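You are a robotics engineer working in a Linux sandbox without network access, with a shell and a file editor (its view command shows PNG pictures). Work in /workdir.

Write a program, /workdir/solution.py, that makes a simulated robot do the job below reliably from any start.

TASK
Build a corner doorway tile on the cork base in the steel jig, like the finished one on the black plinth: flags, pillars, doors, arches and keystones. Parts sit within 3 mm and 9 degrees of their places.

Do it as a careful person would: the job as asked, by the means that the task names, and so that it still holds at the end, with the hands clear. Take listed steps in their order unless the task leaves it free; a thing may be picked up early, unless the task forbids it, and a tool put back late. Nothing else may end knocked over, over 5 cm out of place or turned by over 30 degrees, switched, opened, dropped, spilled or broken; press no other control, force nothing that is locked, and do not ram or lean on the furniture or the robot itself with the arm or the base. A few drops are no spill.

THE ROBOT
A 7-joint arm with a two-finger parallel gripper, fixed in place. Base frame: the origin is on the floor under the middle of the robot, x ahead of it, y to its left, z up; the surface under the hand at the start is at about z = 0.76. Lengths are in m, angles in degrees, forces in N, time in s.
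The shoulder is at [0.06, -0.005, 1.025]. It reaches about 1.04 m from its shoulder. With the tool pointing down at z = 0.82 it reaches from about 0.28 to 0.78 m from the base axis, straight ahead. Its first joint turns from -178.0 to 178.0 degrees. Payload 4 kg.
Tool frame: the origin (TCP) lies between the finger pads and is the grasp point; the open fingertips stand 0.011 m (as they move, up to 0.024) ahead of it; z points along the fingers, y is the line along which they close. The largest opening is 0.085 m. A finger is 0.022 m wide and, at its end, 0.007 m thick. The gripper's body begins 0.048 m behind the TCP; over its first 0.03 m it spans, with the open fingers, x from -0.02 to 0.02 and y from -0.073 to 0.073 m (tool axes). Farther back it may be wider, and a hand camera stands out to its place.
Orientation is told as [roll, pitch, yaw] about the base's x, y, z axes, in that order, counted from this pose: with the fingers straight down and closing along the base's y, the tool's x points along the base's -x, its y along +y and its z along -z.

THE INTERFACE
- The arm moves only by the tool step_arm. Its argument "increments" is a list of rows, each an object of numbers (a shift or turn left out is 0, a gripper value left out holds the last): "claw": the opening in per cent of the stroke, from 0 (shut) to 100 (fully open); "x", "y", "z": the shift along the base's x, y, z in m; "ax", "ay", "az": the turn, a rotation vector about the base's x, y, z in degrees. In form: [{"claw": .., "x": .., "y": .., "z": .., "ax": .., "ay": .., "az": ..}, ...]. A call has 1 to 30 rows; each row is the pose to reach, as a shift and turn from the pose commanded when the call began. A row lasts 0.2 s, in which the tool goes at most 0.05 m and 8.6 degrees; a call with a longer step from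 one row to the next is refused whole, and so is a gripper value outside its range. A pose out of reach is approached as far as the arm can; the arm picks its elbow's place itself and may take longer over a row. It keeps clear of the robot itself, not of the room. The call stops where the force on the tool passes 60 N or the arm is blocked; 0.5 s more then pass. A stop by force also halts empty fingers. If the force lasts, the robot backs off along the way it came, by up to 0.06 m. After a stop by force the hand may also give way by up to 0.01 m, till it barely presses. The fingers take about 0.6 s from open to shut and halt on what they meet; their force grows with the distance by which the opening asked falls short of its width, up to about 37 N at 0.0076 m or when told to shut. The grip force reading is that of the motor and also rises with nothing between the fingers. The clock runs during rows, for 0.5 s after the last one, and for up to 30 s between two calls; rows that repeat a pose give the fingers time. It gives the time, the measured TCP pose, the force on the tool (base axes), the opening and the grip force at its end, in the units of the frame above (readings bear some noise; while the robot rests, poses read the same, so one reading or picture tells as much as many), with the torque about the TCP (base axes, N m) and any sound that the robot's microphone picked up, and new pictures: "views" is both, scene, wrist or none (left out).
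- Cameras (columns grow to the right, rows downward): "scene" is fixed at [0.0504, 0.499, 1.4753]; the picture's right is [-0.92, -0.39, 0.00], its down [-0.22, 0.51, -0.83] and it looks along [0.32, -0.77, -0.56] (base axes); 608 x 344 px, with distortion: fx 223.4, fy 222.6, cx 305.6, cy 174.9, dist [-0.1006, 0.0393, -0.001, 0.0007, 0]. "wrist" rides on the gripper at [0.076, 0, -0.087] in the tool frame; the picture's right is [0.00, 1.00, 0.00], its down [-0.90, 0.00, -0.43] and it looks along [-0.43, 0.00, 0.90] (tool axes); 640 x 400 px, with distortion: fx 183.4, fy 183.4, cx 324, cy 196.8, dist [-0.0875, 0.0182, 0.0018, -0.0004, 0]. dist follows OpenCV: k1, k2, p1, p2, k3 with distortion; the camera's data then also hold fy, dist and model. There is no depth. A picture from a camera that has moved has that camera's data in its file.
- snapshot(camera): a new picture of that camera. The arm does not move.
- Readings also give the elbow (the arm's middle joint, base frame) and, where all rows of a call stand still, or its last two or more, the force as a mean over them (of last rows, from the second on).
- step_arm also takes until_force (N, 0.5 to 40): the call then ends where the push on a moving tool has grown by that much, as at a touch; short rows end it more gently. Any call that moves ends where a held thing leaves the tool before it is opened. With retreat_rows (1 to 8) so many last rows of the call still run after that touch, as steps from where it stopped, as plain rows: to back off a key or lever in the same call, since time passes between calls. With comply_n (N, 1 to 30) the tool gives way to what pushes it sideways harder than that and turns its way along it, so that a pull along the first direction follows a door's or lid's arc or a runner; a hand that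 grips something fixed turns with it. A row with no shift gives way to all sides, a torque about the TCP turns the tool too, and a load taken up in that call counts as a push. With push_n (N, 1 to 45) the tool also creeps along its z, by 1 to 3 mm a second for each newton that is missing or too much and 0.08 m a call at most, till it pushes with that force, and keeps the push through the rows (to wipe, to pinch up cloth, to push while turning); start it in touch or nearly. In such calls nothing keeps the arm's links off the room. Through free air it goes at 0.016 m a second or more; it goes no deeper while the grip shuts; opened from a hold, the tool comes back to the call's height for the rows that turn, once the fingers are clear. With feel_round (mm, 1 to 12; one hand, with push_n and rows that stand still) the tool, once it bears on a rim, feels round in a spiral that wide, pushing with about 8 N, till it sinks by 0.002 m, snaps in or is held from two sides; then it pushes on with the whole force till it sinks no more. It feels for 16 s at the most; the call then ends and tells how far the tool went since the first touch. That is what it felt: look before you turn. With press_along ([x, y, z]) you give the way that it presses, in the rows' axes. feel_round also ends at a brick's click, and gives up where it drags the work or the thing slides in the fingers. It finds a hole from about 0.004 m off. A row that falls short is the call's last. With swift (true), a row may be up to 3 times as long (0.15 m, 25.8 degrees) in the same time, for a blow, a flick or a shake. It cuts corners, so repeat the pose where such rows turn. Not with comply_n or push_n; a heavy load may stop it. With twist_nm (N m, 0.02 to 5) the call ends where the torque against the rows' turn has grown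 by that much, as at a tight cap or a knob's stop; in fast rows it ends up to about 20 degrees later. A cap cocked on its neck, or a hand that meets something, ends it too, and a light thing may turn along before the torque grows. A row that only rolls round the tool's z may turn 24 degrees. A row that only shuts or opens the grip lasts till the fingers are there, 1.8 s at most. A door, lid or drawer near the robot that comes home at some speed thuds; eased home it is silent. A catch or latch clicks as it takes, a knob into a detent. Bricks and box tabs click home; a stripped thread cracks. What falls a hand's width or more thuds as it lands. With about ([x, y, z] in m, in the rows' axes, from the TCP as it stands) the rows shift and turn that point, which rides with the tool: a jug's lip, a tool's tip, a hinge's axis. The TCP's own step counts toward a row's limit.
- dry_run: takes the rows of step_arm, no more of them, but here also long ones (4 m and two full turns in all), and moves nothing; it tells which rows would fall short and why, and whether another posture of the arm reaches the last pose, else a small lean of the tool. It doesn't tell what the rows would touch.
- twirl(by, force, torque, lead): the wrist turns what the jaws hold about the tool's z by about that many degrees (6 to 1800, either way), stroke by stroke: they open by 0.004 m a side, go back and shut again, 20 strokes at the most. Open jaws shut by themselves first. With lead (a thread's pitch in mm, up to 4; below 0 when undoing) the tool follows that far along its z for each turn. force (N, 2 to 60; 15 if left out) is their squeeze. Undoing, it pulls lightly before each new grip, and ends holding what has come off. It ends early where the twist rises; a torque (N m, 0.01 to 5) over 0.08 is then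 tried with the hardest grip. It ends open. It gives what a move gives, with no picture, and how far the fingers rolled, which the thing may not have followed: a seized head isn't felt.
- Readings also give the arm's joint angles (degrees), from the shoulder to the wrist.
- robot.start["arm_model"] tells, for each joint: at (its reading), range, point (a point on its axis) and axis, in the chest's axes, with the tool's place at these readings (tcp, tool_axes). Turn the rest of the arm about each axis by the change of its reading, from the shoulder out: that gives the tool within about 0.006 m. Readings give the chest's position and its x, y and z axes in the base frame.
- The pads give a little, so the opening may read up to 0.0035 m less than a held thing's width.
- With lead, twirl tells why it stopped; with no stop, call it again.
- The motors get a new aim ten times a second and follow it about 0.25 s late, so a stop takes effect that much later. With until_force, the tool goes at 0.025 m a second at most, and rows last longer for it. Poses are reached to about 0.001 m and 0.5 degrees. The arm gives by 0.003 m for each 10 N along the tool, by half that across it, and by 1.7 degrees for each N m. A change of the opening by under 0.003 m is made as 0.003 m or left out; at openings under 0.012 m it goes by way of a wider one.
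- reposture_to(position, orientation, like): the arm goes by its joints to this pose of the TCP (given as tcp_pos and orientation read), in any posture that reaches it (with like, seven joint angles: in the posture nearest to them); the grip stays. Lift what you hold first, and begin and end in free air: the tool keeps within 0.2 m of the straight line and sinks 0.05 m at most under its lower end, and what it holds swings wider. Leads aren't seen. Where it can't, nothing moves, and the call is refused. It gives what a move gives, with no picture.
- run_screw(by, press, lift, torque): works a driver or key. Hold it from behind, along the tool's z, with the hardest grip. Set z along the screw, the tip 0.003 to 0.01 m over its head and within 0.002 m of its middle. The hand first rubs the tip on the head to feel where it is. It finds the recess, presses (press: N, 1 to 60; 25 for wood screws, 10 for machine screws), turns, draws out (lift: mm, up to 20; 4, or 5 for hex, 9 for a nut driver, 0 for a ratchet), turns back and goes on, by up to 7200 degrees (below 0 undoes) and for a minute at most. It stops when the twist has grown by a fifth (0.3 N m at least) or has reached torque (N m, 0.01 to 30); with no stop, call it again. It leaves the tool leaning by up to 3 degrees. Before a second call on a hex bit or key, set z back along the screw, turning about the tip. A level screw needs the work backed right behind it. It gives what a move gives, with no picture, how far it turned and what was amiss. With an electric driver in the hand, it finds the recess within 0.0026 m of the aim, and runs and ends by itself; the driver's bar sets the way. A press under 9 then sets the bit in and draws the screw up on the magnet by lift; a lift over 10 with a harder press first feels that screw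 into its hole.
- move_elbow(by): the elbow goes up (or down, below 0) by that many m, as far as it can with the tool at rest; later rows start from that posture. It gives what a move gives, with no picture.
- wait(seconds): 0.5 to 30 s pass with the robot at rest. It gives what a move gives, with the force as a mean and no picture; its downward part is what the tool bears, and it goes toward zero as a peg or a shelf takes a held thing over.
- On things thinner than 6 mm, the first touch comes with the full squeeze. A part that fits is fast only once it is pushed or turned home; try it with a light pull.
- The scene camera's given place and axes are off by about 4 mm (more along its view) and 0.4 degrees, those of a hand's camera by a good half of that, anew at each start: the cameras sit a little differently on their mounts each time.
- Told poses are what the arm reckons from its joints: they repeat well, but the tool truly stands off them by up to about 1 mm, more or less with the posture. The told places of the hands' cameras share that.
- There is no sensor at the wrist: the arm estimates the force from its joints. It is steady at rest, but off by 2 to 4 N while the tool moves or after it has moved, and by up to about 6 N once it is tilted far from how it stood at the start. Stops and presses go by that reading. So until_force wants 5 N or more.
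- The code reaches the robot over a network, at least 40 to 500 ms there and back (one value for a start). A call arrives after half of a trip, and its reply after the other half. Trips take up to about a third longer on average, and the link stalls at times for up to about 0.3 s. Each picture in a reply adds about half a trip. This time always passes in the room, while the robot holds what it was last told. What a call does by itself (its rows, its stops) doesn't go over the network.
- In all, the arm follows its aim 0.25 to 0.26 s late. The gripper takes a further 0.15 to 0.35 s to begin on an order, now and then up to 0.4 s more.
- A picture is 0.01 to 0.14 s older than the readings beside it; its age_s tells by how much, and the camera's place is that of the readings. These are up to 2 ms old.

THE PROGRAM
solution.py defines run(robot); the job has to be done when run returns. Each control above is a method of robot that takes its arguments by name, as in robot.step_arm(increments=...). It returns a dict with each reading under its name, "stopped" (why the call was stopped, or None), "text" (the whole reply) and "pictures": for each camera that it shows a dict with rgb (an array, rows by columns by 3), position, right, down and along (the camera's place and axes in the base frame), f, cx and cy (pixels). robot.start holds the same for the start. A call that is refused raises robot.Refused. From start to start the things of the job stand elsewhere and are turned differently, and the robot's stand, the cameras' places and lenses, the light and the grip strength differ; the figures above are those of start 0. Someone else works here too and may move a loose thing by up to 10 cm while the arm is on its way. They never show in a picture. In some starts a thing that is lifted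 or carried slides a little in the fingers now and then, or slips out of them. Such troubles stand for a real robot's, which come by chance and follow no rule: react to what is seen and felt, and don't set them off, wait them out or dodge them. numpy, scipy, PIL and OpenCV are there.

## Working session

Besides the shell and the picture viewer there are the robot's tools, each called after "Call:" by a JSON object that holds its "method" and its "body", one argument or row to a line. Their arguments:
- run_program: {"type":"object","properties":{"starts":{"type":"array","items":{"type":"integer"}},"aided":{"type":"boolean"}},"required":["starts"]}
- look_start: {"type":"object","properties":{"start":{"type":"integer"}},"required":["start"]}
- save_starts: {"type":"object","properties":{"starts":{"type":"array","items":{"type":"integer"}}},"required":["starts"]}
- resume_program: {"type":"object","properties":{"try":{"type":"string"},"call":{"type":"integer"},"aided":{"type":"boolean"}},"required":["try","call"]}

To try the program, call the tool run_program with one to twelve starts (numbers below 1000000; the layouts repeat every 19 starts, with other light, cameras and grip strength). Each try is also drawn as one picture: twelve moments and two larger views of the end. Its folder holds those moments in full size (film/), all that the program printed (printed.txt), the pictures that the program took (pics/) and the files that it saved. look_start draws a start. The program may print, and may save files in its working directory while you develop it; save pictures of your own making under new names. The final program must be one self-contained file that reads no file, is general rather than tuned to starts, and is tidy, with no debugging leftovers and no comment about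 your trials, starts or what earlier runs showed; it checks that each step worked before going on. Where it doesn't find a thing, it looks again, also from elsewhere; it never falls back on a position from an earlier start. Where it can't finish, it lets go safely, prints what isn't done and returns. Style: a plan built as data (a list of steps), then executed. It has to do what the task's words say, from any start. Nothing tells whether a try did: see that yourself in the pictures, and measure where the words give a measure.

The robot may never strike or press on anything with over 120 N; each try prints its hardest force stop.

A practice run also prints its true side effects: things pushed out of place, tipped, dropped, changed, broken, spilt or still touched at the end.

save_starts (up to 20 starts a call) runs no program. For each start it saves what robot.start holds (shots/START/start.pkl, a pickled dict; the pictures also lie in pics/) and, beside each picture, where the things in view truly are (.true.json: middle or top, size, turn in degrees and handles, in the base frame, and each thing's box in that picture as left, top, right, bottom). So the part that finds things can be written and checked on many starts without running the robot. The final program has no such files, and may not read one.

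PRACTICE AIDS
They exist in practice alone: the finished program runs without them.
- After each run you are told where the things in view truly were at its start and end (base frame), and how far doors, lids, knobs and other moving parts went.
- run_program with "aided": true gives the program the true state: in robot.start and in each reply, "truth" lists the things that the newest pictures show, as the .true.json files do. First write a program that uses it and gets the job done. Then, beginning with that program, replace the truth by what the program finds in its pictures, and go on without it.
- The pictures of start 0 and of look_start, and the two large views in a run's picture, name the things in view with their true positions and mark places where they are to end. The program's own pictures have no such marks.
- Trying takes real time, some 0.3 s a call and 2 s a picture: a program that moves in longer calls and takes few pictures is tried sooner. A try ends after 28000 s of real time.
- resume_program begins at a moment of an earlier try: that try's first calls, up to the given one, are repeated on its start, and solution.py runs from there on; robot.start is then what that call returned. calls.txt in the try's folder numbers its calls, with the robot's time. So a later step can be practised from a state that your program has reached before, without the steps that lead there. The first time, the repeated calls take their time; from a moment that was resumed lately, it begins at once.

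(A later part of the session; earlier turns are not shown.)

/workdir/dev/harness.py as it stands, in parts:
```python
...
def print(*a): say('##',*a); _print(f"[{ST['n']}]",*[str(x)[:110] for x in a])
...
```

View /workdir/pics/x.png

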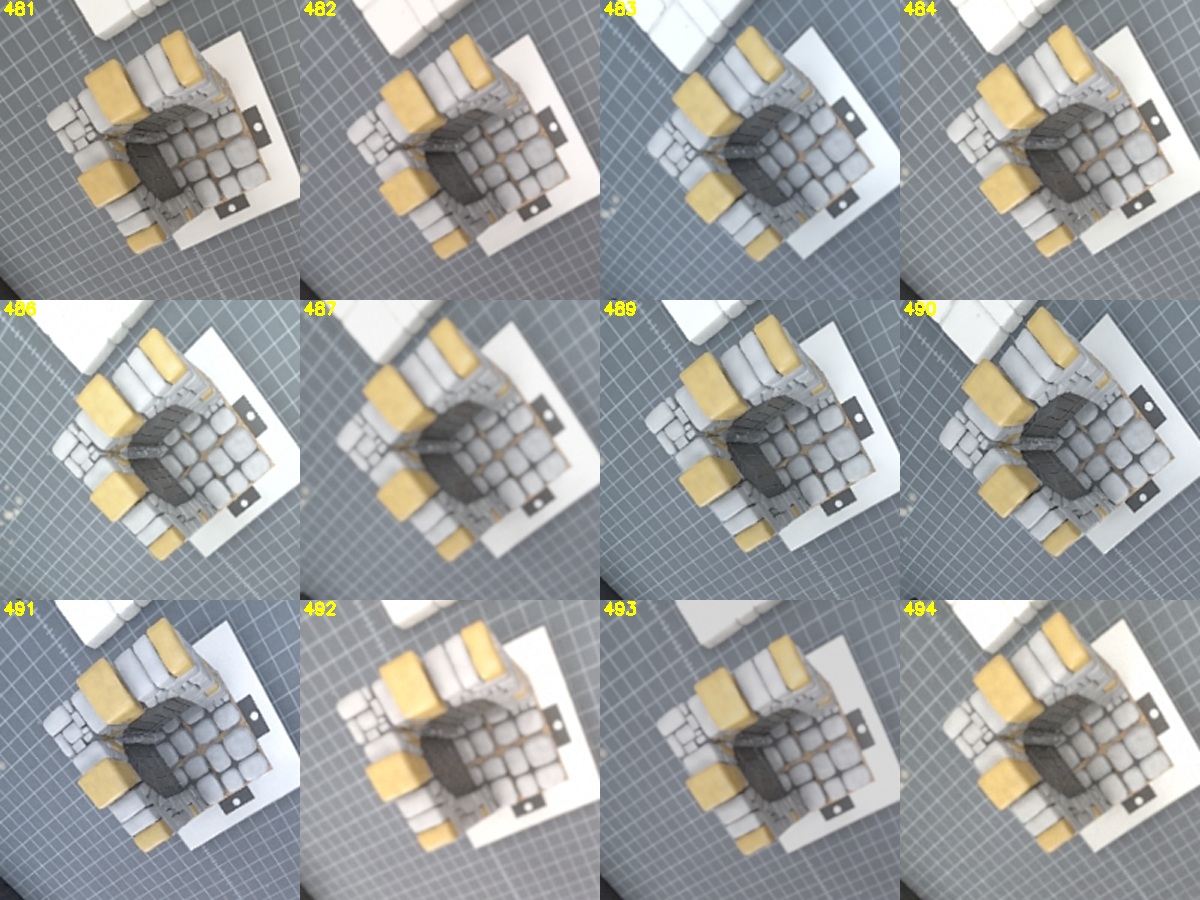

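```bash
cd /workdir && cat dev/doors.py && ls runs/038_start481 && tail -30 runs/038_start481/printed.txt
```

```text
import sys,glob,cv2,numpy as np,os
ims=[]
for d in sys.argv[2:]:
    p=sorted(glob.glob(d+'/pics/*wrist.png'),key=lambda p:int(os.path.basename(p).split('_')[0]))[-5]
    im=cv2.imread(p)[10:210,130:330]; im=np.uint8(255*(im/255.)**0.6); im=cv2.resize(im,(300,300),interpolation=cv2.INTER_CUBIC)
    cv2.putText(im,d.split('start')[-1],(3,14),0,0.55,(0,255,255),2); ims.append(im)
while len(ims)%4: ims.append(ims[0]*0)
cv2.imwrite(sys.argv[1],np.vstack([np.hstack(ims[k:k+4]) for k in range(0,len(ims),4)]))
calls.txt
film
film.png
pics
printed.txt
solution.py
first jamb: stopped in row 10: the held thing left the tool; the commanded pose is now the measured one
first jamb: the jamb is not where it was
The tile is built.
```

Call:
{"method": "run_program", "body": {
  "starts": [495,496,497,498,499,500,501,502,503,504,505,526]
}}

```text
start 495: the program ran to its end; ended at 915 s after 514 calls; force stops 0; side effects: none; picture: runs/039_start495/film.png
truly, at the start (base frame, m): holed floor flag middle [0.534, -0.145, 0.764], turned -102.0 degrees; holed floor flag middle [0.419, -0.24, 0.764], turned -73.0 degrees; holed floor flag middle [0.676, -0.164, 0.764], turned 103.0 degrees; plain floor flag middle [0.58, -0.022, 0.764], turned -27.0 degrees; corner pillar middle [0.47, -0.165, 0.798], turned 75.0 degrees; door jamb middle [0.294, -0.296, 0.788], turned -108.0 degrees; door jamb middle [0.309, -0.528, 0.788], turned -168.0 degrees; plank door middle [0.378, -0.427, 0.795], turned -137.0 degrees; plank door middle [0.349, -0.397, 0.795], turned -137.0 degrees; stone arch middle [0.439, -0.362, 0.774], turned 77.0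 degrees; stone arch middle [0.219, -0.414, 0.774], turned 62.0 degrees; ochre keystone middle [0.574, -0.095, 0.768], turned -175.0 degrees; ochre keystone middle [0.356, -0.293, 0.768], turned 81.0 degrees; steel tile jig middle [0.527, -0.286, 0.777], turned -135.0 degrees; finished sample tile middle [0.728, -0.056, 0.818], turned -135.0 degrees
truly, at the end (base frame, m): holed floor flag middle [0.527, -0.259, 0.776], turned -46.0 degrees; holed floor flag middle [0.527, -0.313, 0.776], turned 135.0 degrees; holed floor flag middle [0.554, -0.286, 0.776], turned -136.0 degrees; plain floor flag middle [0.5, -0.287, 0.776], turned -135.0 degrees; corner pillar middle [0.567, -0.286, 0.819], turned -135.0 degrees; door jamb middle [0.527, -0.327, 0.809], turned -135.0 degrees; door jamb middle [0.527, -0.246, 0.809], turned 135.0 degrees; plank door middle [0.547, -0.306, 0.811], turned -135.0 degrees; plank door middle [0.547, -0.266, 0.811], turned -45.0 degrees; stone arch middle [0.542, -0.312, 0.843], turned -135.0 degrees; stone arch middle [0.542, -0.26, 0.843], turned 135.0 degrees; ochre keystone middle [0.547, -0.266, 0.853], turned 135.0 degrees; ochre keystone middle [0.548, -0.307, 0.853], turned 45.0 degrees; steel tile jig middle [0.527, -0.286, 0.777], turned -135.0 degrees; slotted parts holder middle [0.366, -0.414, 0.769], turned -137.0 degrees; rough plaster cast middle [0.608, -0.396, 0.766], turned -135.0 degrees
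first door: stopped in row 5: the held thing left the tool; the commanded pose is now the measured one
The tile is built.

start 496: the program ran to its end; ended at 690 s after 421 calls; force stops 0; side effects: none; picture: runs/039_start496/film.png
truly, at the start (base frame, m): holed floor flag middle [0.356, -0.612, 0.764], turned 57.0 degrees; holed floor flag middle [0.206, -0.648, 0.764], turned -4.0 degrees; holed floor flag middle [0.294, -0.479, 0.764], turned -90.0 degrees; plain floor flag middle [0.132, -0.408, 0.764], turned -107.0 degrees; corner pillar middle [-0.186, -0.417, 0.798], turned -101.0 degrees; door jamb middle [0.013, -0.539, 0.788], turned -44.0 degrees; door jamb middle [0.224, -0.527, 0.788], turned -150.0 degrees; plank door middle [-0.104, -0.505, 0.795], turned 172.0 degrees; plank door middle [-0.098, -0.464, 0.795], turned 172.0 degrees; stone arch middle [0.001, -0.398, 0.774], turned -46.0 degrees; stone arch middle [0.068, -0.392, 0.774], turned 116.0 degrees; ochre keystone middle [0.215, -0.588, 0.768], turned 110.0 degrees; ochre keystone middle [0.298, -0.552, 0.768], turned -63.0 degrees; slotted parts holder middle [-0.101, -0.484, 0.769], turned 172.0 degrees; steel tile jig middle [0.12, -0.525, 0.777], turned 180.0 degrees
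truly, at the end (base frame, m): holed floor flag middle [0.139, -0.544, 0.776], turned 179.0 degrees; holed floor flag middle [0.101, -0.544, 0.776], turned 92.0 degrees; holed floor flag middle [0.139, -0.506, 0.776], turned -90.0 degrees; plain floor flag middle [0.1, -0.506, 0.776], turned 180.0 degrees; corner pillar middle [0.149, -0.554, 0.819], turned 180.0 degrees; door jamb middle [0.149, -0.497, 0.809], turned 90.0 degrees; door jamb middle [0.091, -0.553, 0.809], turned 180.0 degrees; plank door middle [0.149, -0.526, 0.811], turned -90.0 degrees; stone arch middle [0.149, -0.517, 0.843], turned 90.0 degrees; stone arch middle [0.112, -0.554, 0.843], turned 179.0 degrees; ochre keystone middle [0.12, -0.554, 0.853], turned -180.0 degrees; ochre keystone middle [0.149, -0.525, 0.853], turned -90.0 degrees; steel tile jig middle [0.12, -0.525, 0.777], turned 180.0 degrees; rough plaster cast middle [0.1, -0.66, 0.766], turned 180.0 degrees; slotted parts holder middle [-0.101, -0.484, 0.769], turned 173.0 degrees; stirring rod middle [0.025, -0.715, 0.763], turned -90.0 degrees
The tile is built.

start 497: the program ran to its end; ended at 842 s after 440 calls; force stops 0; side effects: none; picture: runs/039_start497/film.png
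truly, at the start (base frame, m): holed floor flag middle [0.556, -0.18, 0.764], turned 38.0 degrees; holed floor flag middle [0.464, -0.203, 0.764], turned -60.0 degrees; holed floor flag middle [0.299, -0.276, 0.764], turned -88.0 degrees; plain floor flag middle [0.606, -0.252, 0.764], turned -3.0 degrees; corner pillar middle [0.405, -0.16, 0.798], turned 176.0 degrees; door jamb middle [0.147, -0.41, 0.788], turned -73.0 degrees; door jamb middle [0.225, -0.288, 0.788], turned -95.0 degrees; plank door middle [0.228, -0.477, 0.795], turned -155.0 degrees; plank door middle [0.21, -0.439, 0.795], turned -155.0 degrees; stone arch middle [0.503, -0.083, 0.774], turned 19.0 degrees; stone arch middle [0.322, -0.399, 0.774], turned -126.0 degrees; ochre keystone middle [0.231, -0.366, 0.768], turned 165.0 degrees; ochre keystone middle [0.649, -0.209, 0.768], turned 130.0 degrees; steel tile jig middle [0.421, -0.322, 0.777], turned -135.0 degrees; rough plaster cast middle [0.502, -0.431, 0.766], turned -135.0 degrees; finished sample tile middle [0.622, -0.092, 0.818], turned -135.0 degrees
truly, at the end (base frame, m): holed floor flag middle [0.448, -0.322, 0.776], turned -136.0 degrees; holed floor flag middle [0.421, -0.349, 0.776], turned 135.0 degrees; holed floor flag middle [0.42, -0.295, 0.776], turned -45.0 degrees; plain floor flag middle [0.394, -0.322, 0.776], turned -135.0 degrees; corner pillar middle [0.461, -0.322, 0.819], turned -135.0 degrees; door jamb middle [0.421, -0.281, 0.809], turned 136.0 degrees; door jamb middle [0.421, -0.362, 0.809], turned -135.0 degrees; plank door middle [0.441, -0.301, 0.811], turned -45.0 degrees; stone arch middle [0.435, -0.295, 0.843], turned 135.0 degrees; stone arch middle [0.436, -0.347, 0.843], turned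 -135.0 degrees; ochre keystone middle [0.442, -0.342, 0.853], turned -135.0 degrees; ochre keystone middle [0.441, -0.301, 0.853], turned 135.0 degrees; steel tile jig middle [0.421, -0.322, 0.777], turned -135.0 degrees; rough plaster cast middle [0.502, -0.431, 0.766], turned -135.0 degrees; slotted parts holder middle [0.218, -0.458, 0.769], turned -153.0 degrees; stirring rod middle [0.488, -0.523, 0.763], turned -45.0 degrees
The tile is built.

start 498: the program ran to its end; ended at 837 s after 470 calls; force stops 0; side effects: none; picture: runs/039_start498/film.png
truly, at the start (base frame, m): holed floor flag middle [0.724, -0.259, 0.764], turned 5.0 degrees; holed floor flag middle [0.644, -0.203, 0.764], turned 178.0 degrees; holed floor flag middle [0.572, -0.166, 0.764], turned -5.0 degrees; plain floor flag middle [0.577, -0.081, 0.764], turned -119.0 degrees; corner pillar middle [0.499, -0.15, 0.798], turned 147.0 degrees; door jamb middle [0.315, -0.291, 0.788], turned 86.0 degrees; door jamb middle [0.284, -0.527, 0.788], turned -62.0 degrees; plank door middle [0.348, -0.452, 0.795], turned -110.0 degrees; plank door middle [0.309, -0.437, 0.795], turned -110.0 degrees; stone arch middle [0.215, -0.499, 0.774], turned 147.0 degrees; stone arch middle [0.245, -0.381, 0.774], turned -91.0 degrees; ochre keystone middle [0.386, -0.204, 0.768], turned -109.0 degrees; ochre keystone middle [0.642, -0.359, 0.768], turned 33.0 degrees; finished sample tile middle [0.693, -0.092, 0.818], turned -135.0 degrees; steel tile jig middle [0.492, -0.322, 0.777], turned -135.0 degrees; open tile box middle [0.852, -0.145, 0.777], turned -135.0 degrees
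truly, at the end (base frame, m): holed floor flag middle [0.491, -0.349, 0.776], turned 135.0 degrees; holed floor flag middle [0.492, -0.294, 0.776], turned -44.0 degrees; holed floor flag middle [0.518, -0.321, 0.776], turned -135.0 degrees; plain floor flag middle [0.465, -0.321, 0.776], turned -135.0 degrees; corner pillar middle [0.532, -0.322, 0.819], turned -135.0 degrees; door jamb middle [0.491, -0.362, 0.809], turned -135.0 degrees; door jamb middle [0.491, -0.281, 0.809], turned 135.0 degrees; plank door middle [0.511, -0.301, 0.811], turned -46.0 degrees; stone arch middle [0.505, -0.296, 0.843], turned 135.0 degrees; stone arch middle [0.506, -0.348, 0.843], turned -135.0 degrees; ochre keystone middle [0.511, -0.302, 0.853], turned -44.0 degrees; ochre keystone middle [0.512, -0.342, 0.853], turned 44.0 degrees; steel tile jig middle [0.491, -0.321, 0.777], turned -135.0 degrees; slotted parts holder middle [0.328, -0.445, 0.769], turned -110.0 degrees; rough plaster cast middle [0.573, -0.431, 0.766], turned -135.0 degrees; stirring rod middle [0.559, -0.523, 0.763], turned -45.0 degrees
The tile is built.

start 499: the program ran to its end; ended at 949 s after 546 calls; force stops 0; side effects: none; picture: runs/039_start499/film.png
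truly, at the start (base frame, m): holed floor flag middle [0.457, -0.651, 0.764], turned -7.0 degrees; holed floor flag middle [0.361, -0.643, 0.764], turned -161.0 degrees; holed floor flag middle [0.382, -0.435, 0.764], turned -99.0 degrees; plain floor flag middle [0.424, -0.56, 0.764], turned -107.0 degrees; corner pillar middle [0.01, -0.405, 0.798], turned -155.0 degrees; door jamb middle [-0.101, -0.361, 0.788], turned -178.0 degrees; door jamb middle [0.122, -0.375, 0.788], turned -70.0 degrees; plank door middle [0.046, -0.51, 0.795], turned 144.0 degrees; plank door middle [0.071, -0.477, 0.795], turned 144.0 degrees; stone arch middle [0.231, -0.401, 0.774], turned 163.0 degrees; stone arch middle [0.07, -0.378, 0.774], turned -102.0 degrees; ochre keystone middle [0.16, -0.414, 0.768], turned 76.0 degrees; ochre keystone middle [0.478, -0.592, 0.768], turned -136.0 degrees; slotted parts holder middle [0.058, -0.494, 0.769], turned 144.0 degrees; single doorway tile middle [-0.075, -0.63, 0.789], turned 180.0 degrees; grey floor tile middle [-0.16, -0.63, 0.764], turned -175.0 degrees
truly, at the end (base frame, m): holed floor flag middle [0.289, -0.544, 0.776], turned 180.0 degrees; holed floor flag middle [0.289, -0.506, 0.776], turned -90.0 degrees; holed floor flag middle [0.251, -0.544, 0.776], turned 90.0 degrees; plain floor flag middle [0.251, -0.506, 0.776], turned -180.0 degrees; corner pillar middle [0.298, -0.554, 0.819], turned -179.0 degrees; door jamb middle [0.298, -0.497, 0.809], turned 90.0 degrees; door jamb middle [0.242, -0.554, 0.809], turned 180.0 degrees; stone arch middle [0.262, -0.554, 0.843], turned -180.0 degrees; stone arch middle [0.299, -0.517, 0.843], turned 90.0 degrees; ochre keystone middle [0.27, -0.554, 0.853], turned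 -179.0 degrees; ochre keystone middle [0.298, -0.526, 0.853], turned 90.0 degrees; steel tile jig middle [0.27, -0.525, 0.777], turned 180.0 degrees; rough plaster cast middle [0.25, -0.66, 0.766], turned 180.0 degrees; slotted parts holder middle [0.058, -0.493, 0.769], turned 143.0 degrees; stirring rod middle [0.175, -0.715, 0.763], turned -90.0 degrees; finished sample tile middle [0.575, -0.505, 0.818], turned 180.0 degrees
corner flag: stopped in row 10: the held thing left the tool; the commanded pose is now the measured one
second jamb: the jamb is not in the fingers as it should be
The tile is built.

start 500: the program ran to its end; ended at 698 s after 442 calls; force stops 0; side effects: none; picture: runs/039_start500/film.png
truly, at the start (base frame, m): holed floor flag middle [0.428, -0.386, 0.764], turned -133.0 degrees; holed floor flag middle [0.215, -0.401, 0.764], turned -167.0 degrees; holed floor flag middle [0.28, -0.391, 0.764], turned -123.0 degrees; plain floor flag middle [0.36, -0.408, 0.764], turned -6.0 degrees; corner pillar middle [0.429, -0.562, 0.798], turned 61.0 degrees; door jamb middle [-0.087, -0.406, 0.788], turned 163.0 degrees; door jamb middle [0.358, -0.498, 0.788], turned 129.0 degrees; plank door middle [0.043, -0.55, 0.795], turned 170.0 degrees; plank door middle [0.05, -0.509, 0.795], turned 170.0 degrees; stone arch middle [0.089, -0.437, 0.774], turned -20.0 degrees; stone arch middle [0.105, -0.389, 0.774], turned -177.0 degrees; ochre keystone middle [0.491, -0.504, 0.768], turned 172.0 degrees; ochre keystone middle [0.366, -0.351, 0.768], turned 57.0 degrees; slotted parts holder middle [0.047, -0.529, 0.769], turned 170.0 degrees; steel tile jig middle [0.27, -0.525, 0.777], turned -180.0 degrees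; rough plaster cast middle [0.25, -0.66, 0.766], turned -180.0 degrees
truly, at the end (base frame, m): holed floor flag middle [0.289, -0.544, 0.776], turned -180.0 degrees; holed floor flag middle [0.289, -0.506, 0.776], turned -91.0 degrees; holed floor flag middle [0.251, -0.544, 0.776], turned 91.0 degrees; plain floor flag middle [0.251, -0.506, 0.776], turned 179.0 degrees; corner pillar middle [0.299, -0.554, 0.819], turned -180.0 degrees; door jamb middle [0.242, -0.554, 0.809], turned 179.0 degrees; door jamb middle [0.299, -0.496, 0.809], turned 90.0 degrees; plank door middle [0.299, -0.525, 0.811], turned -90.0 degrees; plank door middle [0.271, -0.554, 0.811], turned 180.0 degrees; stone arch middle [0.263, -0.553, 0.843], turned 180.0 degrees; stone arch middle [0.299, -0.517, 0.843], turned 90.0 degrees; ochre keystone middle [0.299, -0.524, 0.853], turned 90.0 degrees; ochre keystone middle [0.271, -0.553, 0.853], turned 0.0 degrees; steel tile jig middle [0.27, -0.525, 0.777], turned -180.0 degrees; rough plaster cast middle [0.25, -0.66, 0.766], turned -180.0 degrees; slotted parts holder middle [0.047, -0.528, 0.769], turned 172.0 degrees
The tile is built.

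start 501: the program ran to its end; ended at 1153 s after 577 calls; force stops 0; side effects: none; picture: runs/039_start501/film.png
truly, at the start (base frame, m): holed floor flag middle [0.33, -0.447, 0.764], turned -155.0 degrees; holed floor flag middle [0.327, -0.615, 0.764], turned -3.0 degrees; holed floor flag middle [0.264, -0.406, 0.764], turned -124.0 degrees; plain floor flag middle [0.403, -0.546, 0.764], turned 152.0 degrees; corner pillar middle [-0.047, -0.59, 0.798], turned 131.0 degrees; door jamb middle [0.404, -0.402, 0.788], turned 106.0 degrees; door jamb middle [0.201, -0.408, 0.788], turned -152.0 degrees; plank door middle [-0.027, -0.509, 0.795], turned 155.0 degrees; plank door middle [-0.009, -0.471, 0.795], turned 155.0 degrees; stone arch middle [0.082, -0.444, 0.774], turned -85.0 degrees; stone arch middle [0.072, -0.522, 0.774], turned -138.0 degrees; ochre keystone middle [0.135, -0.425, 0.768], turned 170.0 degrees; ochre keystone middle [0.446, -0.656, 0.768], turned -156.0 degrees; slotted parts holder middle [-0.018, -0.49, 0.769], turned 155.0 degrees; single doorway tile middle [-0.125, -0.63, 0.789], turned 180.0 degrees; steel tile jig middle [0.22, -0.525, 0.777], turned 180.0 degrees
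truly, at the end (base frame, m): holed floor flag middle [0.239, -0.506, 0.776], turned -90.0 degrees; holed floor flag middle [0.239, -0.544, 0.776], turned 180.0 degrees; holed floor flag middle [0.201, -0.544, 0.776], turned 91.0 degrees; plain floor flag middle [0.2, -0.506, 0.776], turned -180.0 degrees; corner pillar middle [0.249, -0.553, 0.819], turned 180.0 degrees; door jamb middle [0.249, -0.496, 0.809], turned 90.0 degrees; door jamb middle [0.191, -0.554, 0.809], turned -180.0 degrees; plank door middle [0.249, -0.525, 0.811], turned 90.0 degrees; stone arch middle [0.249, -0.517, 0.843], turned 90.0 degrees; stone arch middle [0.212, -0.554, 0.843], turned -179.0 degrees; ochre keystone middle [0.22, -0.553, 0.853], turned -179.0 degrees; ochre keystone middle [0.249, -0.525, 0.853], turned 91.0 degrees; steel tile jig middle [0.22, -0.525, 0.777], turned 180.0 degrees; rough plaster cast middle [0.2, -0.66, 0.766], turned 180.0 degrees; slotted parts holder middle [-0.018, -0.489, 0.769], turned 153.0 degrees; stirring rod middle [0.125, -0.715, 0.763], turned -90.0 degrees
corner flag: stopped in row 5: the held thing left the tool; the commanded pose is now the measured one
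second arch: the arch has just been moved
second keystone: stopped in row 10: the held thing left the tool; the commanded pose is now the measured one
The tile is built.

start 502: the program ran to its end; ended at 633 s after 392 calls; force stops 0; side effects: none; picture: runs/039_start502/film.png
truly, at the start (base frame, m): holed floor flag middle [0.611, -0.221, 0.764], turned 152.0 degrees; holed floor flag middle [0.378, -0.452, 0.764], turned -14.0 degrees; holed floor flag middle [0.671, -0.302, 0.764], turned -146.0 degrees; plain floor flag middle [0.52, -0.114, 0.764], turned 92.0 degrees; corner pillar middle [0.218, -0.44, 0.798], turned 53.0 degrees; door jamb middle [0.409, -0.196, 0.788], turned 136.0 degrees; door jamb middle [0.19, -0.396, 0.788], turned 42.0 degrees; plank door middle [0.339, -0.364, 0.795], turned -119.0 degrees; plank door middle [0.302, -0.343, 0.795], turned -119.0 degrees; stone arch middle [0.316, -0.481, 0.774], turned 165.0 degrees; stone arch middle [0.344, -0.233, 0.774], turned -2.0 degrees; ochre keystone middle [0.545, -0.201, 0.768], turned 14.0 degrees; ochre keystone middle [0.409, -0.39, 0.768], turned -164.0 degrees; finished sample tile middle [0.693, -0.092, 0.818], turned -135.0 degrees; steel tile jig middle [0.492, -0.322, 0.777], turned -135.0 degrees
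truly, at the end (base frame, m): holed floor flag middle [0.492, -0.348, 0.776], turned 135.0 degrees; holed floor flag middle [0.491, -0.295, 0.776], turned -46.0 degrees; holed floor flag middle [0.519, -0.322, 0.776], turned -135.0 degrees; plain floor flag middle [0.465, -0.321, 0.776], turned -135.0 degrees; corner pillar middle [0.532, -0.321, 0.819], turned -135.0 degrees; door jamb middle [0.492, -0.362, 0.809], turned -136.0 degrees; door jamb middle [0.492, -0.281, 0.809], turned 135.0 degrees; plank door middle [0.512, -0.301, 0.811], turned -45.0 degrees; stone arch middle [0.506, -0.296, 0.843], turned 135.0 degrees; stone arch middle [0.507, -0.347, 0.843], turned -135.0 degrees; ochre keystone middle [0.512, -0.302, 0.853], turned -44.0 degrees; ochre keystone middle [0.512, -0.342, 0.853], turned -135.0 degrees; steel tile jig middle [0.492, -0.322, 0.777], turned -135.0 degrees; slotted parts holder middle [0.32, -0.353, 0.769], turned -118.0 degrees; rough plaster cast middle [0.573, -0.431, 0.766], turned -135.0 degrees; stirring rod middle [0.559, -0.523, 0.763], turned -45.0 degrees
The tile is built.

start 503: the program ran to its end; ended at 872 s after 487 calls; force stops 0; side effects: none; picture: runs/039_start503/film.png
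truly, at the start (base frame, m): holed floor flag middle [0.322, -0.534, 0.764], turned 78.0 degrees; holed floor flag middle [0.322, -0.455, 0.764], turned -52.0 degrees; holed floor flag middle [0.405, -0.497, 0.764], turned -166.0 degrees; plain floor flag middle [0.433, -0.7, 0.764], turned 142.0 degrees; corner pillar middle [-0.132, -0.501, 0.798], turned -55.0 degrees; door jamb middle [0.395, -0.615, 0.788], turned -80.0 degrees; door jamb middle [0.123, -0.492, 0.788], turned 148.0 degrees; plank door middle [-0.02, -0.569, 0.795], turned 176.0 degrees; plank door middle [-0.016, -0.528, 0.795], turned 176.0 degrees; stone arch middle [0.155, -0.423, 0.774], turned 42.0 degrees; stone arch middle [0.037, -0.452, 0.774], turned -126.0 degrees; ochre keystone middle [0.219, -0.467, 0.768], turned 168.0 degrees; ochre keystone middle [0.317, -0.612, 0.768], turned 50.0 degrees; finished sample tile middle [0.525, -0.555, 0.818], turned -180.0 degrees
truly, at the end (base frame, m): holed floor flag middle [0.201, -0.594, 0.776], turned 90.0 degrees; holed floor flag middle [0.239, -0.556, 0.776], turned -90.0 degrees; holed floor flag middle [0.24, -0.594, 0.776], turned 178.0 degrees; plain floor flag middle [0.201, -0.556, 0.776], turned 180.0 degrees; corner pillar middle [0.248, -0.604, 0.819], turned -180.0 degrees; door jamb middle [0.248, -0.547, 0.809], turned 90.0 degrees; door jamb middle [0.191, -0.604, 0.809], turned 180.0 degrees; plank door middle [0.249, -0.575, 0.811], turned -90.0 degrees; stone arch middle [0.212, -0.604, 0.843], turned 180.0 degrees; stone arch middle [0.248, -0.567, 0.843], turned 89.0 degrees; ochre keystone middle [0.22, -0.603, 0.853], turned -180.0 degrees; ochre keystone middle [0.248, -0.575, 0.853], turned 89.0 degrees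; steel tile jig middle [0.22, -0.575, 0.777], turned -180.0 degrees; rough plaster cast middle [0.2, -0.71, 0.766], turned -180.0 degrees; slotted parts holder middle [-0.018, -0.546, 0.769], turned 175.0 degrees; stirring rod middle [0.125, -0.765, 0.763], turned -90.0 degrees
first door: stopped in row 5: the held thing left the tool; the commanded pose is now the measured one
The tile is built.

start 504: the program ran to its end; ended at 702 s after 383 calls; force stops 0; side effects: none; picture: runs/039_start504/film.png
truly, at the start (base frame, m): holed floor flag middle [0.097, -0.504, 0.764], turned -135.0 degrees; holed floor flag middle [0.414, -0.404, 0.764], turned -76.0 degrees; holed floor flag middle [0.33, -0.64, 0.764], turned -153.0 degrees; plain floor flag middle [0.155, -0.41, 0.764], turned 174.0 degrees; corner pillar middle [0.285, -0.405, 0.798], turned 137.0 degrees; door jamb middle [-0.043, -0.476, 0.788], turned 66.0 degrees; door jamb middle [0.34, -0.465, 0.788], turned -38.0 degrees; plank door middle [0.012, -0.57, 0.795], turned -179.0 degrees; plank door middle [0.011, -0.528, 0.795], turned -179.0 degrees; stone arch middle [0.395, -0.477, 0.774], turned 75.0 degrees; stone arch middle [-0.153, -0.431, 0.774], turned 91.0 degrees; ochre keystone middle [0.164, -0.36, 0.768], turned -176.0 degrees; ochre keystone middle [0.209, -0.367, 0.768], turned -59.0 degrees; finished sample tile middle [0.525, -0.505, 0.818], turned 180.0 degrees; steel tile jig middle [0.22, -0.525, 0.777], turned 180.0 degrees; rough plaster cast middle [0.2, -0.66, 0.766], turned 180.0 degrees
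truly, at the end (base frame, m): holed floor flag middle [0.201, -0.544, 0.776], turned 90.0 degrees; holed floor flag middle [0.239, -0.544, 0.776], turned 180.0 degrees; holed floor flag middle [0.239, -0.506, 0.776], turned -90.0 degrees; plain floor flag middle [0.201, -0.506, 0.776], turned 180.0 degrees; corner pillar middle [0.248, -0.554, 0.819], turned 180.0 degrees; door jamb middle [0.248, -0.497, 0.809], turned 89.0 degrees; door jamb middle [0.191, -0.554, 0.809], turned -180.0 degrees; stone arch middle [0.212, -0.554, 0.843], turned 180.0 degrees; stone arch middle [0.249, -0.517, 0.843], turned 90.0 degrees; ochre keystone middle [0.249, -0.525, 0.853], turned 90.0 degrees; ochre keystone middle [0.22, -0.554, 0.853], turned -1.0 degrees; steel tile jig middle [0.22, -0.525, 0.777], turned 180.0 degrees; rough plaster cast middle [0.2, -0.66, 0.766], turned 180.0 degrees; slotted parts holder middle [0.012, -0.548, 0.769], turned -179.0 degrees; stirring rod middle [0.125, -0.715, 0.763], turned -90.0 degrees; finished sample tile middle [0.525, -0.505, 0.818], turned 180.0 degrees
The tile is built.

start 505: the program ran to its end; ended at 870 s after 464 calls; force stops 0; side effects: none; picture: runs/039_start505/film.png
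truly, at the start (base frame, m): holed floor flag middle [0.481, -0.187, 0.764], turned 14.0 degrees; holed floor flag middle [0.421, -0.282, 0.764], turned 116.0 degrees; holed floor flag middle [0.646, -0.299, 0.764], turned 0.0 degrees; plain floor flag middle [0.754, -0.248, 0.764], turned 33.0 degrees; corner pillar middle [0.72, -0.305, 0.798], turned -113.0 degrees; door jamb middle [0.384, -0.412, 0.788], turned -25.0 degrees; door jamb middle [0.28, -0.45, 0.788], turned -139.0 degrees; plank door middle [0.39, -0.543, 0.795], turned -162.0 degrees; plank door middle [0.377, -0.503, 0.795], turned -162.0 degrees; stone arch middle [0.256, -0.63, 0.774], turned 122.0 degrees; stone arch middle [0.218, -0.5, 0.774], turned -94.0 degrees; ochre keystone middle [0.323, -0.387, 0.768], turned 41.0 degrees; ochre keystone middle [0.443, -0.224, 0.768], turned 146.0 degrees; slotted parts holder middle [0.383, -0.523, 0.769], turned -162.0 degrees; steel tile jig middle [0.527, -0.357, 0.777], turned -135.0 degrees; rough plaster cast middle [0.608, -0.467, 0.766], turned -135.0 degrees
truly, at the end (base frame, m): holed floor flag middle [0.527, -0.33, 0.776], turned -45.0 degrees; holed floor flag middle [0.527, -0.384, 0.776], turned 135.0 degrees; holed floor flag middle [0.554, -0.357, 0.776], turned -135.0 degrees; plain floor flag middle [0.499, -0.357, 0.776], turned -135.0 degrees; corner pillar middle [0.567, -0.357, 0.819], turned -135.0 degrees; door jamb middle [0.527, -0.398, 0.809], turned -135.0 degrees; door jamb middle [0.527, -0.317, 0.809], turned 135.0 degrees; plank door middle [0.547, -0.337, 0.811], turned 135.0 degrees; plank door middle [0.547, -0.377, 0.811], turned -135.0 degrees; stone arch middle [0.541, -0.332, 0.843], turned 135.0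 degrees; stone arch middle [0.541, -0.383, 0.843], turned -135.0 degrees; ochre keystone middle [0.547, -0.337, 0.853], turned 135.0 degrees; ochre keystone middle [0.547, -0.378, 0.853], turned -135.0 degrees; steel tile jig middle [0.527, -0.357, 0.777], turned -135.0 degrees; rough plaster cast middle [0.608, -0.467, 0.766], turned -135.0 degrees; slotted parts holder middle [0.383, -0.522, 0.769], turned -161.0 degrees
first jamb flag: a loose part has moved
The tile is built.

start 526: the program ran to its end; ended at 856 s after 471 calls; force stops 0; side effects: none; picture: runs/039_start526/film.png
truly, at the start (base frame, m): holed floor flag middle [0.355, -0.527, 0.764], turned 88.0 degrees; holed floor flag middle [0.338, -0.788, 0.764], turned 71.0 degrees; holed floor flag middle [0.224, -0.547, 0.764], turned -56.0 degrees; plain floor flag middle [0.377, -0.616, 0.764], turned -58.0 degrees; corner pillar middle [0.138, -0.578, 0.798], turned -58.0 degrees; door jamb middle [0.363, -0.703, 0.788], turned 145.0 degrees; door jamb middle [0.086, -0.521, 0.788], turned -101.0 degrees; plank door middle [0.073, -0.632, 0.795], turned -169.0 degrees; plank door middle [0.065, -0.59, 0.795], turned -169.0 degrees; stone arch middle [0.286, -0.542, 0.774], turned -87.0 degrees; stone arch middle [-0.011, -0.535, 0.774], turned -99.0 degrees; ochre keystone middle [0.066, -0.707, 0.768], turned 126.0 degrees; ochre keystone middle [0.432, -0.539, 0.768], turned 167.0 degrees; slotted parts holder middle [0.069, -0.611, 0.769], turned -169.0 degrees
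truly, at the end (base frame, m): holed floor flag middle [0.201, -0.694, 0.776], turned 90.0 degrees; holed floor flag middle [0.239, -0.694, 0.776], turned 179.0 degrees; holed floor flag middle [0.239, -0.656, 0.776], turned -90.0 degrees; plain floor flag middle [0.201, -0.656, 0.776], turned -180.0 degrees; corner pillar middle [0.249, -0.704, 0.819], turned 180.0 degrees; door jamb middle [0.191, -0.703, 0.809], turned -180.0 degrees; door jamb middle [0.249, -0.646, 0.809], turned 90.0 degrees; stone arch middle [0.249, -0.667, 0.843], turned 90.0 degrees; stone arch middle [0.212, -0.703, 0.843], turned -180.0 degrees; ochre keystone middle [0.22, -0.703, 0.853], turned -180.0 degrees; ochre keystone middle [0.249, -0.675, 0.853], turned 90.0 degrees; steel tile jig middle [0.22, -0.675, 0.777], turned -180.0 degrees; slotted parts holder middle [0.069, -0.61, 0.769], turned -169.0 degrees; rough plaster cast middle [0.2, -0.81, 0.766], turned -180.0 degrees; stirring rod middle [0.125, -0.865, 0.763], turned -90.0 degrees; finished sample tile middle [0.525, -0.655, 0.818], turned -180.0 degrees
second arch: stopped in row 14: the held thing left the tool; the commanded pose is now the measured one
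The tile is built.
```

```bash
cd /workdir && export OMP_NUM_THREADS=1 && python3 dev/doors.py pics/x.png runs/039_start* && cmp solution.py runs/039_start495/solution.py && cmp solution.py runs/038_start481/solution.py && echo same; for d in runs/039_start*; do echo "== $d"; cat $d/printed.txt; done; ls dev
```

```text
same
== runs/039_start495
first door: stopped in row 5: the held thing left the tool; the commanded pose is now the measured one
The tile is built.
== runs/039_start496
The tile is built.
== runs/039_start497
The tile is built.
== runs/039_start498
The tile is built.
== runs/039_start499
corner flag: stopped in row 10: the held thing left the tool; the commanded pose is now the measured one
second jamb: the jamb is not in the fingers as it should be
The tile is built.
== runs/039_start500
The tile is built.
== runs/039_start501
corner flag: stopped in row 5: the held thing left the tool; the commanded pose is now the measured one
second arch: the arch has just been moved
second keystone: stopped in row 10: the held thing left the tool; the commanded pose is now the measured one
The tile is built.
== runs/039_start502
The tile is built.
== runs/039_start503
first door: stopped in row 5: the held thing left the tool; the commanded pose is now the measured one
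The tile is built.
== runs/039_start504
The tile is built.
== runs/039_start505
first jamb flag: a loose part has moved
The tile is built.
== runs/039_start526
second arch: stopped in row 14: the held thing left the tool; the commanded pose is now the measured one
The tile is built.
absent.py
aside.py
base.py
before_sweep.py
build.sh
check_end.py
chooses.py
collect.py
doors.py
drops.py
drops2.py
ed.py
ends.py
ex1.py
ex2.py
ex3.py
ex4.py
ex5.py
ex6.py
ex7.py
ex8.py
ex9.py
exam.py
exam2.py
fake.py
hand_obs.py
harness.py
harvest2.py
hold1.py
hold2.py
hold3.py
holder.py
holds.py
imp.py
imp2.py
jigfind.py
jigfind2.py
layouts.py
learn.py
learn2.py
lib.py
maps.py
motion.py
ontile.py
outline.py
pack.py
path.py
peek.py
plain.py
plantest.py
rep.py
resume.py
resurvey.py
seats.py
seats2.py
sheet.py
slides.py
stand.py
stand2.py
tilts.py
track.py
v1.py
v2.py
v3.py
v4.py
v5.py
v6.py
votes.py
```

View /workdir/pics/x.png

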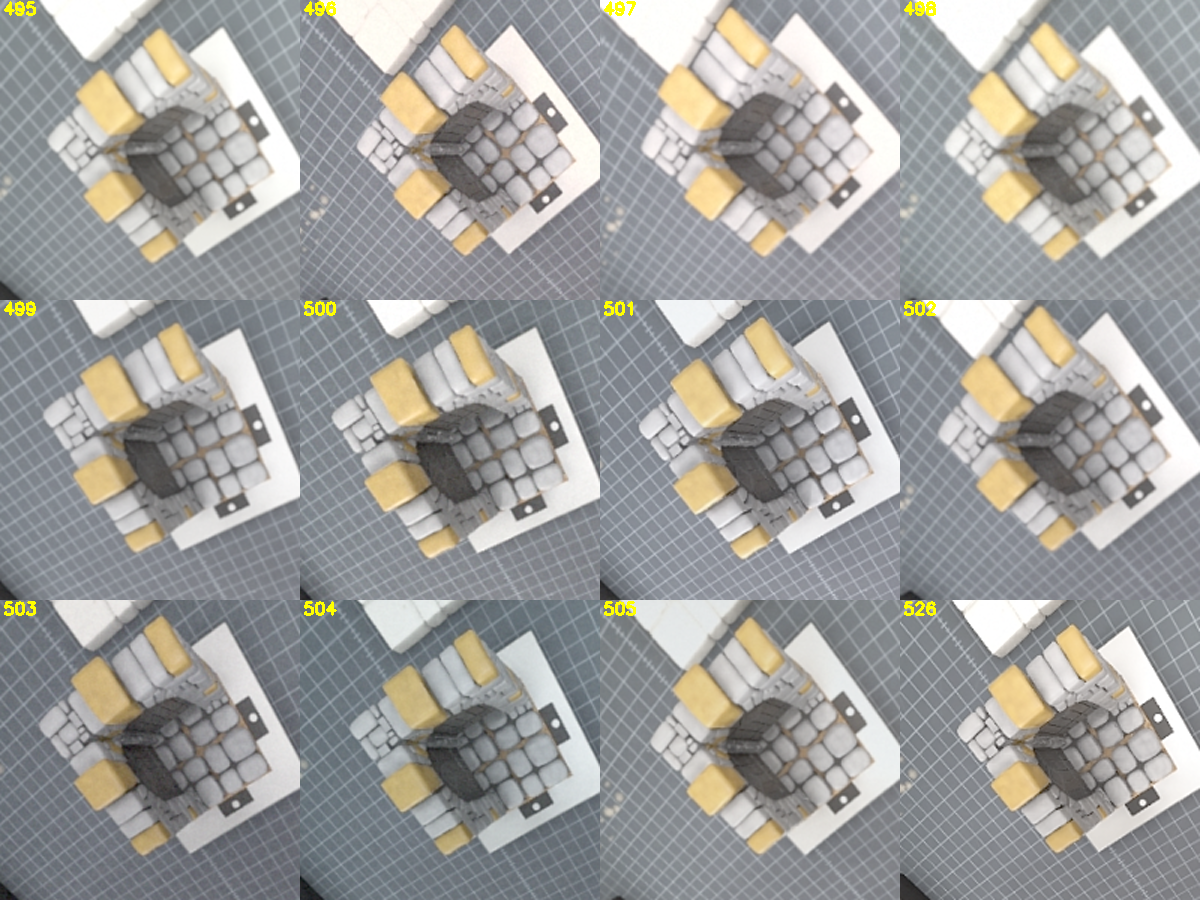

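```bash
cd /workdir && python3 -c "import runpy;d=runpy.run_path('solution.py');print('run' in d)"; grep -n -i -E "open\(|imread|imwrite|pickle|truth|np\.load|np\.save|aided|start [0-9]|trial|debug" solution.py | cut -c1-160; echo ---; grep -n -i "door" solution.py | cut -c1-200 | head -70; ls data start0 start0/pics
```

```text
True
---
1:"""Build a corner doorway tile on the cork base in the steel jig.
143:    'door': [box((-21.8, 21.8), (-2.8, 2.8), (0, 46.6), OAK),
237:        return self.kind == 'door' and abs(self.pose.p[2] - TABLE - 5) < 1 and self.tilt < 5
241:        """How much warm light falls on its sides from below: the holder throws that on a door that stands in it."""
974:    return [part, part.at(part.pose @ Pose(np.zeros(3), rz(180)))][:2 if part.kind in ('door', 'keystone') else 1]
1120:    Step('first door', 'door', (0, 28.5, 21), 0, (0,), (0, 0, 36), 1.8),
1121:    Step('second door', 'door', (-28.5, 0, 21), -90, (0,), (0, 0, 36), 1.8),
1138:    usual = {'door': 0.4, 'keystone': 0.66}.get(found.body.kind, 0.6 if found.body.tilt < 5 else 0.5)
1177:        return lacking + ['holder'] * ('door' in lacking and not self.holders())
1205:        if views and body.kind not in ('door', 'holder') and found.quality > 0:
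1222:        """Keep only the loose things that new pictures bear out; the doors in the holder go with it."""
1258:        guesses = [guess for kind in self.missing() if kind != 'door' and fits(plan_size(kind)) for guess in resting(kind, place, [UP])]
1265:    def find_doors(self, pictures):
1267:            door = Body('door', holder.pose @ level_pose(0, side, 5, 0))
1268:            if 'door' in self.missing() and self.is_free(door.centre):
1269:                found = refine(door, nearest_views(pictures, door.centre), self.bodies(), ON_TABLE, (3, 2, 1, 1, 0.5, 0, 0))
1279:        self.find_doors(pictures)
1286:        self.find_doors(pictures)
1415:                bench.find_doors(close)
1420:        bench.find_doors(pictures)
1433:                bench.find_doors(pictures)
1770:PATTERNED = ('plain flag', 'holed flag', 'pillar', 'jamb', 'door', 'arch')
data:
ch_a.txt
ch_b.txt
cho_a.txt
cho_b.txt
end030.txt
ex_a.txt
ex_b.txt
holds_015.pkl
holds_all.pkl
more_arch_lying.pkl
more_door_014.pkl
more_door_hand.pkl
more_holed flag_015e.pkl
more_holed flag_hand.pkl
more_jamb_hand.pkl
more_jamb_lying.pkl
more_pillar_hand.pkl
more_pillar_lying.pkl
more_plain flag_hand.pkl
obs_arch.pkl
obs_door.pkl
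obs_holder.pkl
obs_holed flag.pkl
obs_jamb.pkl
obs_keystone.pkl
obs_pillar.pkl
obs_plain flag.pkl
poses_arch.pkl
poses_door.pkl
poses_holed flag.pkl
poses_jamb.pkl
poses_keystone.pkl
poses_pillar.pkl
poses_plain flag.pkl
solution_run030.py
solution_run035.py
solution_run036.py
solution_run038.py
tex_arch.pkl
tex_door.pkl
tex_holed flag.pkl
tex_jamb.pkl
tex_keystone.pkl
tex_pillar.pkl
tex_plain flag.pkl
v1

start0:
pics

start0/pics:
000_scene.json
000_scene.png
000_wrist.json
000_wrist.png
```

```bash
cd /workdir && sed -n 1,140p solution.py | cut -c1-170
```

```text
"""Build a corner doorway tile on the cork base in the steel jig.

The hand camera finds the jig and the parts by fitting drawn models of them to its pictures. PLAN lists the parts
in the order in which they go in. Each is looked at closely, taken, measured in the fingers, lowered onto its seat
by touch, and then checked by sight. After any surprise the bench is looked over anew; a part that has fallen is
stood upright again before it is seated.

Lengths are in mm, angles in degrees and forces in N; poses are in the robot's base frame unless said otherwise.
"""
import base64
import bz2
import functools
import itertools
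import math
from collections import Counter, namedtuple

import cv2
import numpy as np
from scipy import ndimage
from scipy.spatial import ConvexHull, cKDTree
from scipy.spatial.transform import Rotation

TABLE = 760.0
SHOULDER = np.array([60.0, 0.0, 1025.0])
X, Y, UP = np.eye(3)
FLAT = np.array([1.0, 1.0, 0.0])


# ---------------------------------------------------------------- geometry

def turn(vector):
    return Rotation.from_rotvec(vector, degrees=True).as_matrix()


def rz(angle):
    c, s = math.cos(math.radians(angle)), math.sin(math.radians(angle))
    return np.array([[c, -s, 0], [s, c, 0], [0, 0, 1.0]])


def ry(angle):
    c, s = math.cos(math.radians(angle)), math.sin(math.radians(angle))
    return np.array([[c, 0, s], [0, 1.0, 0], [-s, 0, c]])


def turn_between(a, b):
    return Rotation.from_matrix(b @ a.T).as_rotvec(degrees=True)


def length(v):
    return float(np.linalg.norm(v))


def unit(v):
    return v / length(v)


def heading(v):
    return math.degrees(math.atan2(v[1], v[0]))


def angle_between(a, b):
    return math.degrees(math.atan2(length(np.cross(a, b)), a @ b))


def at_height(p, z):
    return np.array([p[0], p[1], z], float)


def aligning(a, b):
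    """The shortest turn that takes the direction a to b."""
    axis = np.cross(a, b)
    if length(axis) < 1e-6:
        axis = np.cross(a, np.eye(3)[np.argmin(np.abs(a))])
    return turn(unit(axis) * angle_between(a, b))


class Pose(namedtuple('Pose', 'p R')):
    def __matmul__(self, other):
        return Pose(self.p + self.R @ other.p, self.R @ other.R)

    def inverse(self):
        return Pose(-self.R.T @ self.p, self.R.T)

    def apply(self, points):
        return points @ self.R.T + self.p

    def shifted(self, by):
        return Pose(self.p + by, self.R)

    def twisted(self, twist, about):
        """Shifted by twist[:3] and turned by twist[3:] (radians) about a point."""
        R = Rotation.from_rotvec(twist[3:]).as_matrix()
        return Pose(about + twist[:3] + R @ (self.p - about), R @ self.R)


def level_pose(x, y, z, yaw):
    return Pose(np.array([x, y, z], float), rz(yaw))


# ---------------------------------------------------------------- the things
# Colours are (brightness, warmth), both counted in the brightness of the mat.

MAT, STONE, OCHRE, CREAM = (1.0, 0.0), (1.9, 0.27), (1.6, 1.3), (2.3, 0.65)
STEEL, BLACK, CORK, BEECH, OAK = (2.4, 0.37), (0.5, 0.1), (1.65, 1.15), (1.5, 0.93), (0.75, 0.17)


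def box(x, y, z, colour=STONE):
    return np.array(list(itertools.product(x, y, z)), float), colour


def prism(outline, half_depth, colour=STONE):
    return np.array([(x, y, z) for x, z in outline for y in (-half_depth, half_depth)], float), colour


def slab(x, y):
    """A stretch of a flag, whose outer edges and corners are rounded."""
    rings = ((17.3, 0), (18.3, 1.2), (18.3, 6.4), (17.3, 7.6))
    whole = [rz(a) @ (half, side * (half - 3.5), z) for half, z in rings for a in (0, 90, 180, 270) for side in (-1, 1)]
    return np.unique(np.clip(whole, *zip(x, y, (0, 9))).round(3), axis=0), STONE


def peg(x, y, foot, top, colour=CREAM):
    rings = ((3.1, foot), (3.1, top - 3), (2.2, top))
    return np.array([(x + a * r, y + b * r, z) for r, z in rings for a in (-1, 1) for b in (-1, 1)]), colour


def stud(x, y, foot, top):
    return np.array([(x, y, z) + rz(a) @ X * 2.9 for a in range(0, 360, 45) for z in (foot, top)]), STEEL


def around(*pieces):
    return [(corners @ rz(a).T, colour) for corners, colour in pieces for a in (0, 90, 180, 270)]


PIECES = {
    'plain flag': [slab((-19, 19), (-19, 19))],
    'holed flag': [slab((-19, -12.8), (-19, 19)), slab((-6.2, 19), (-19, 19)),
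                   slab((-12.8, -6.2), (-19, 6.2)), slab((-12.8, -6.2), (12.8, 19))],
    'pillar': [box((-9.2, 5.6), (-5.6, 9.2), (0, 75.2)), box((5.6, 9.2), (4.2, 9.2), (0, 75.2)),
               box((-9.2, -4.2), (-9.2, -5.6), (0, 75.2)), box((4.2, 9.2), (-9.2, -4.2), (0, 75.2))],
```

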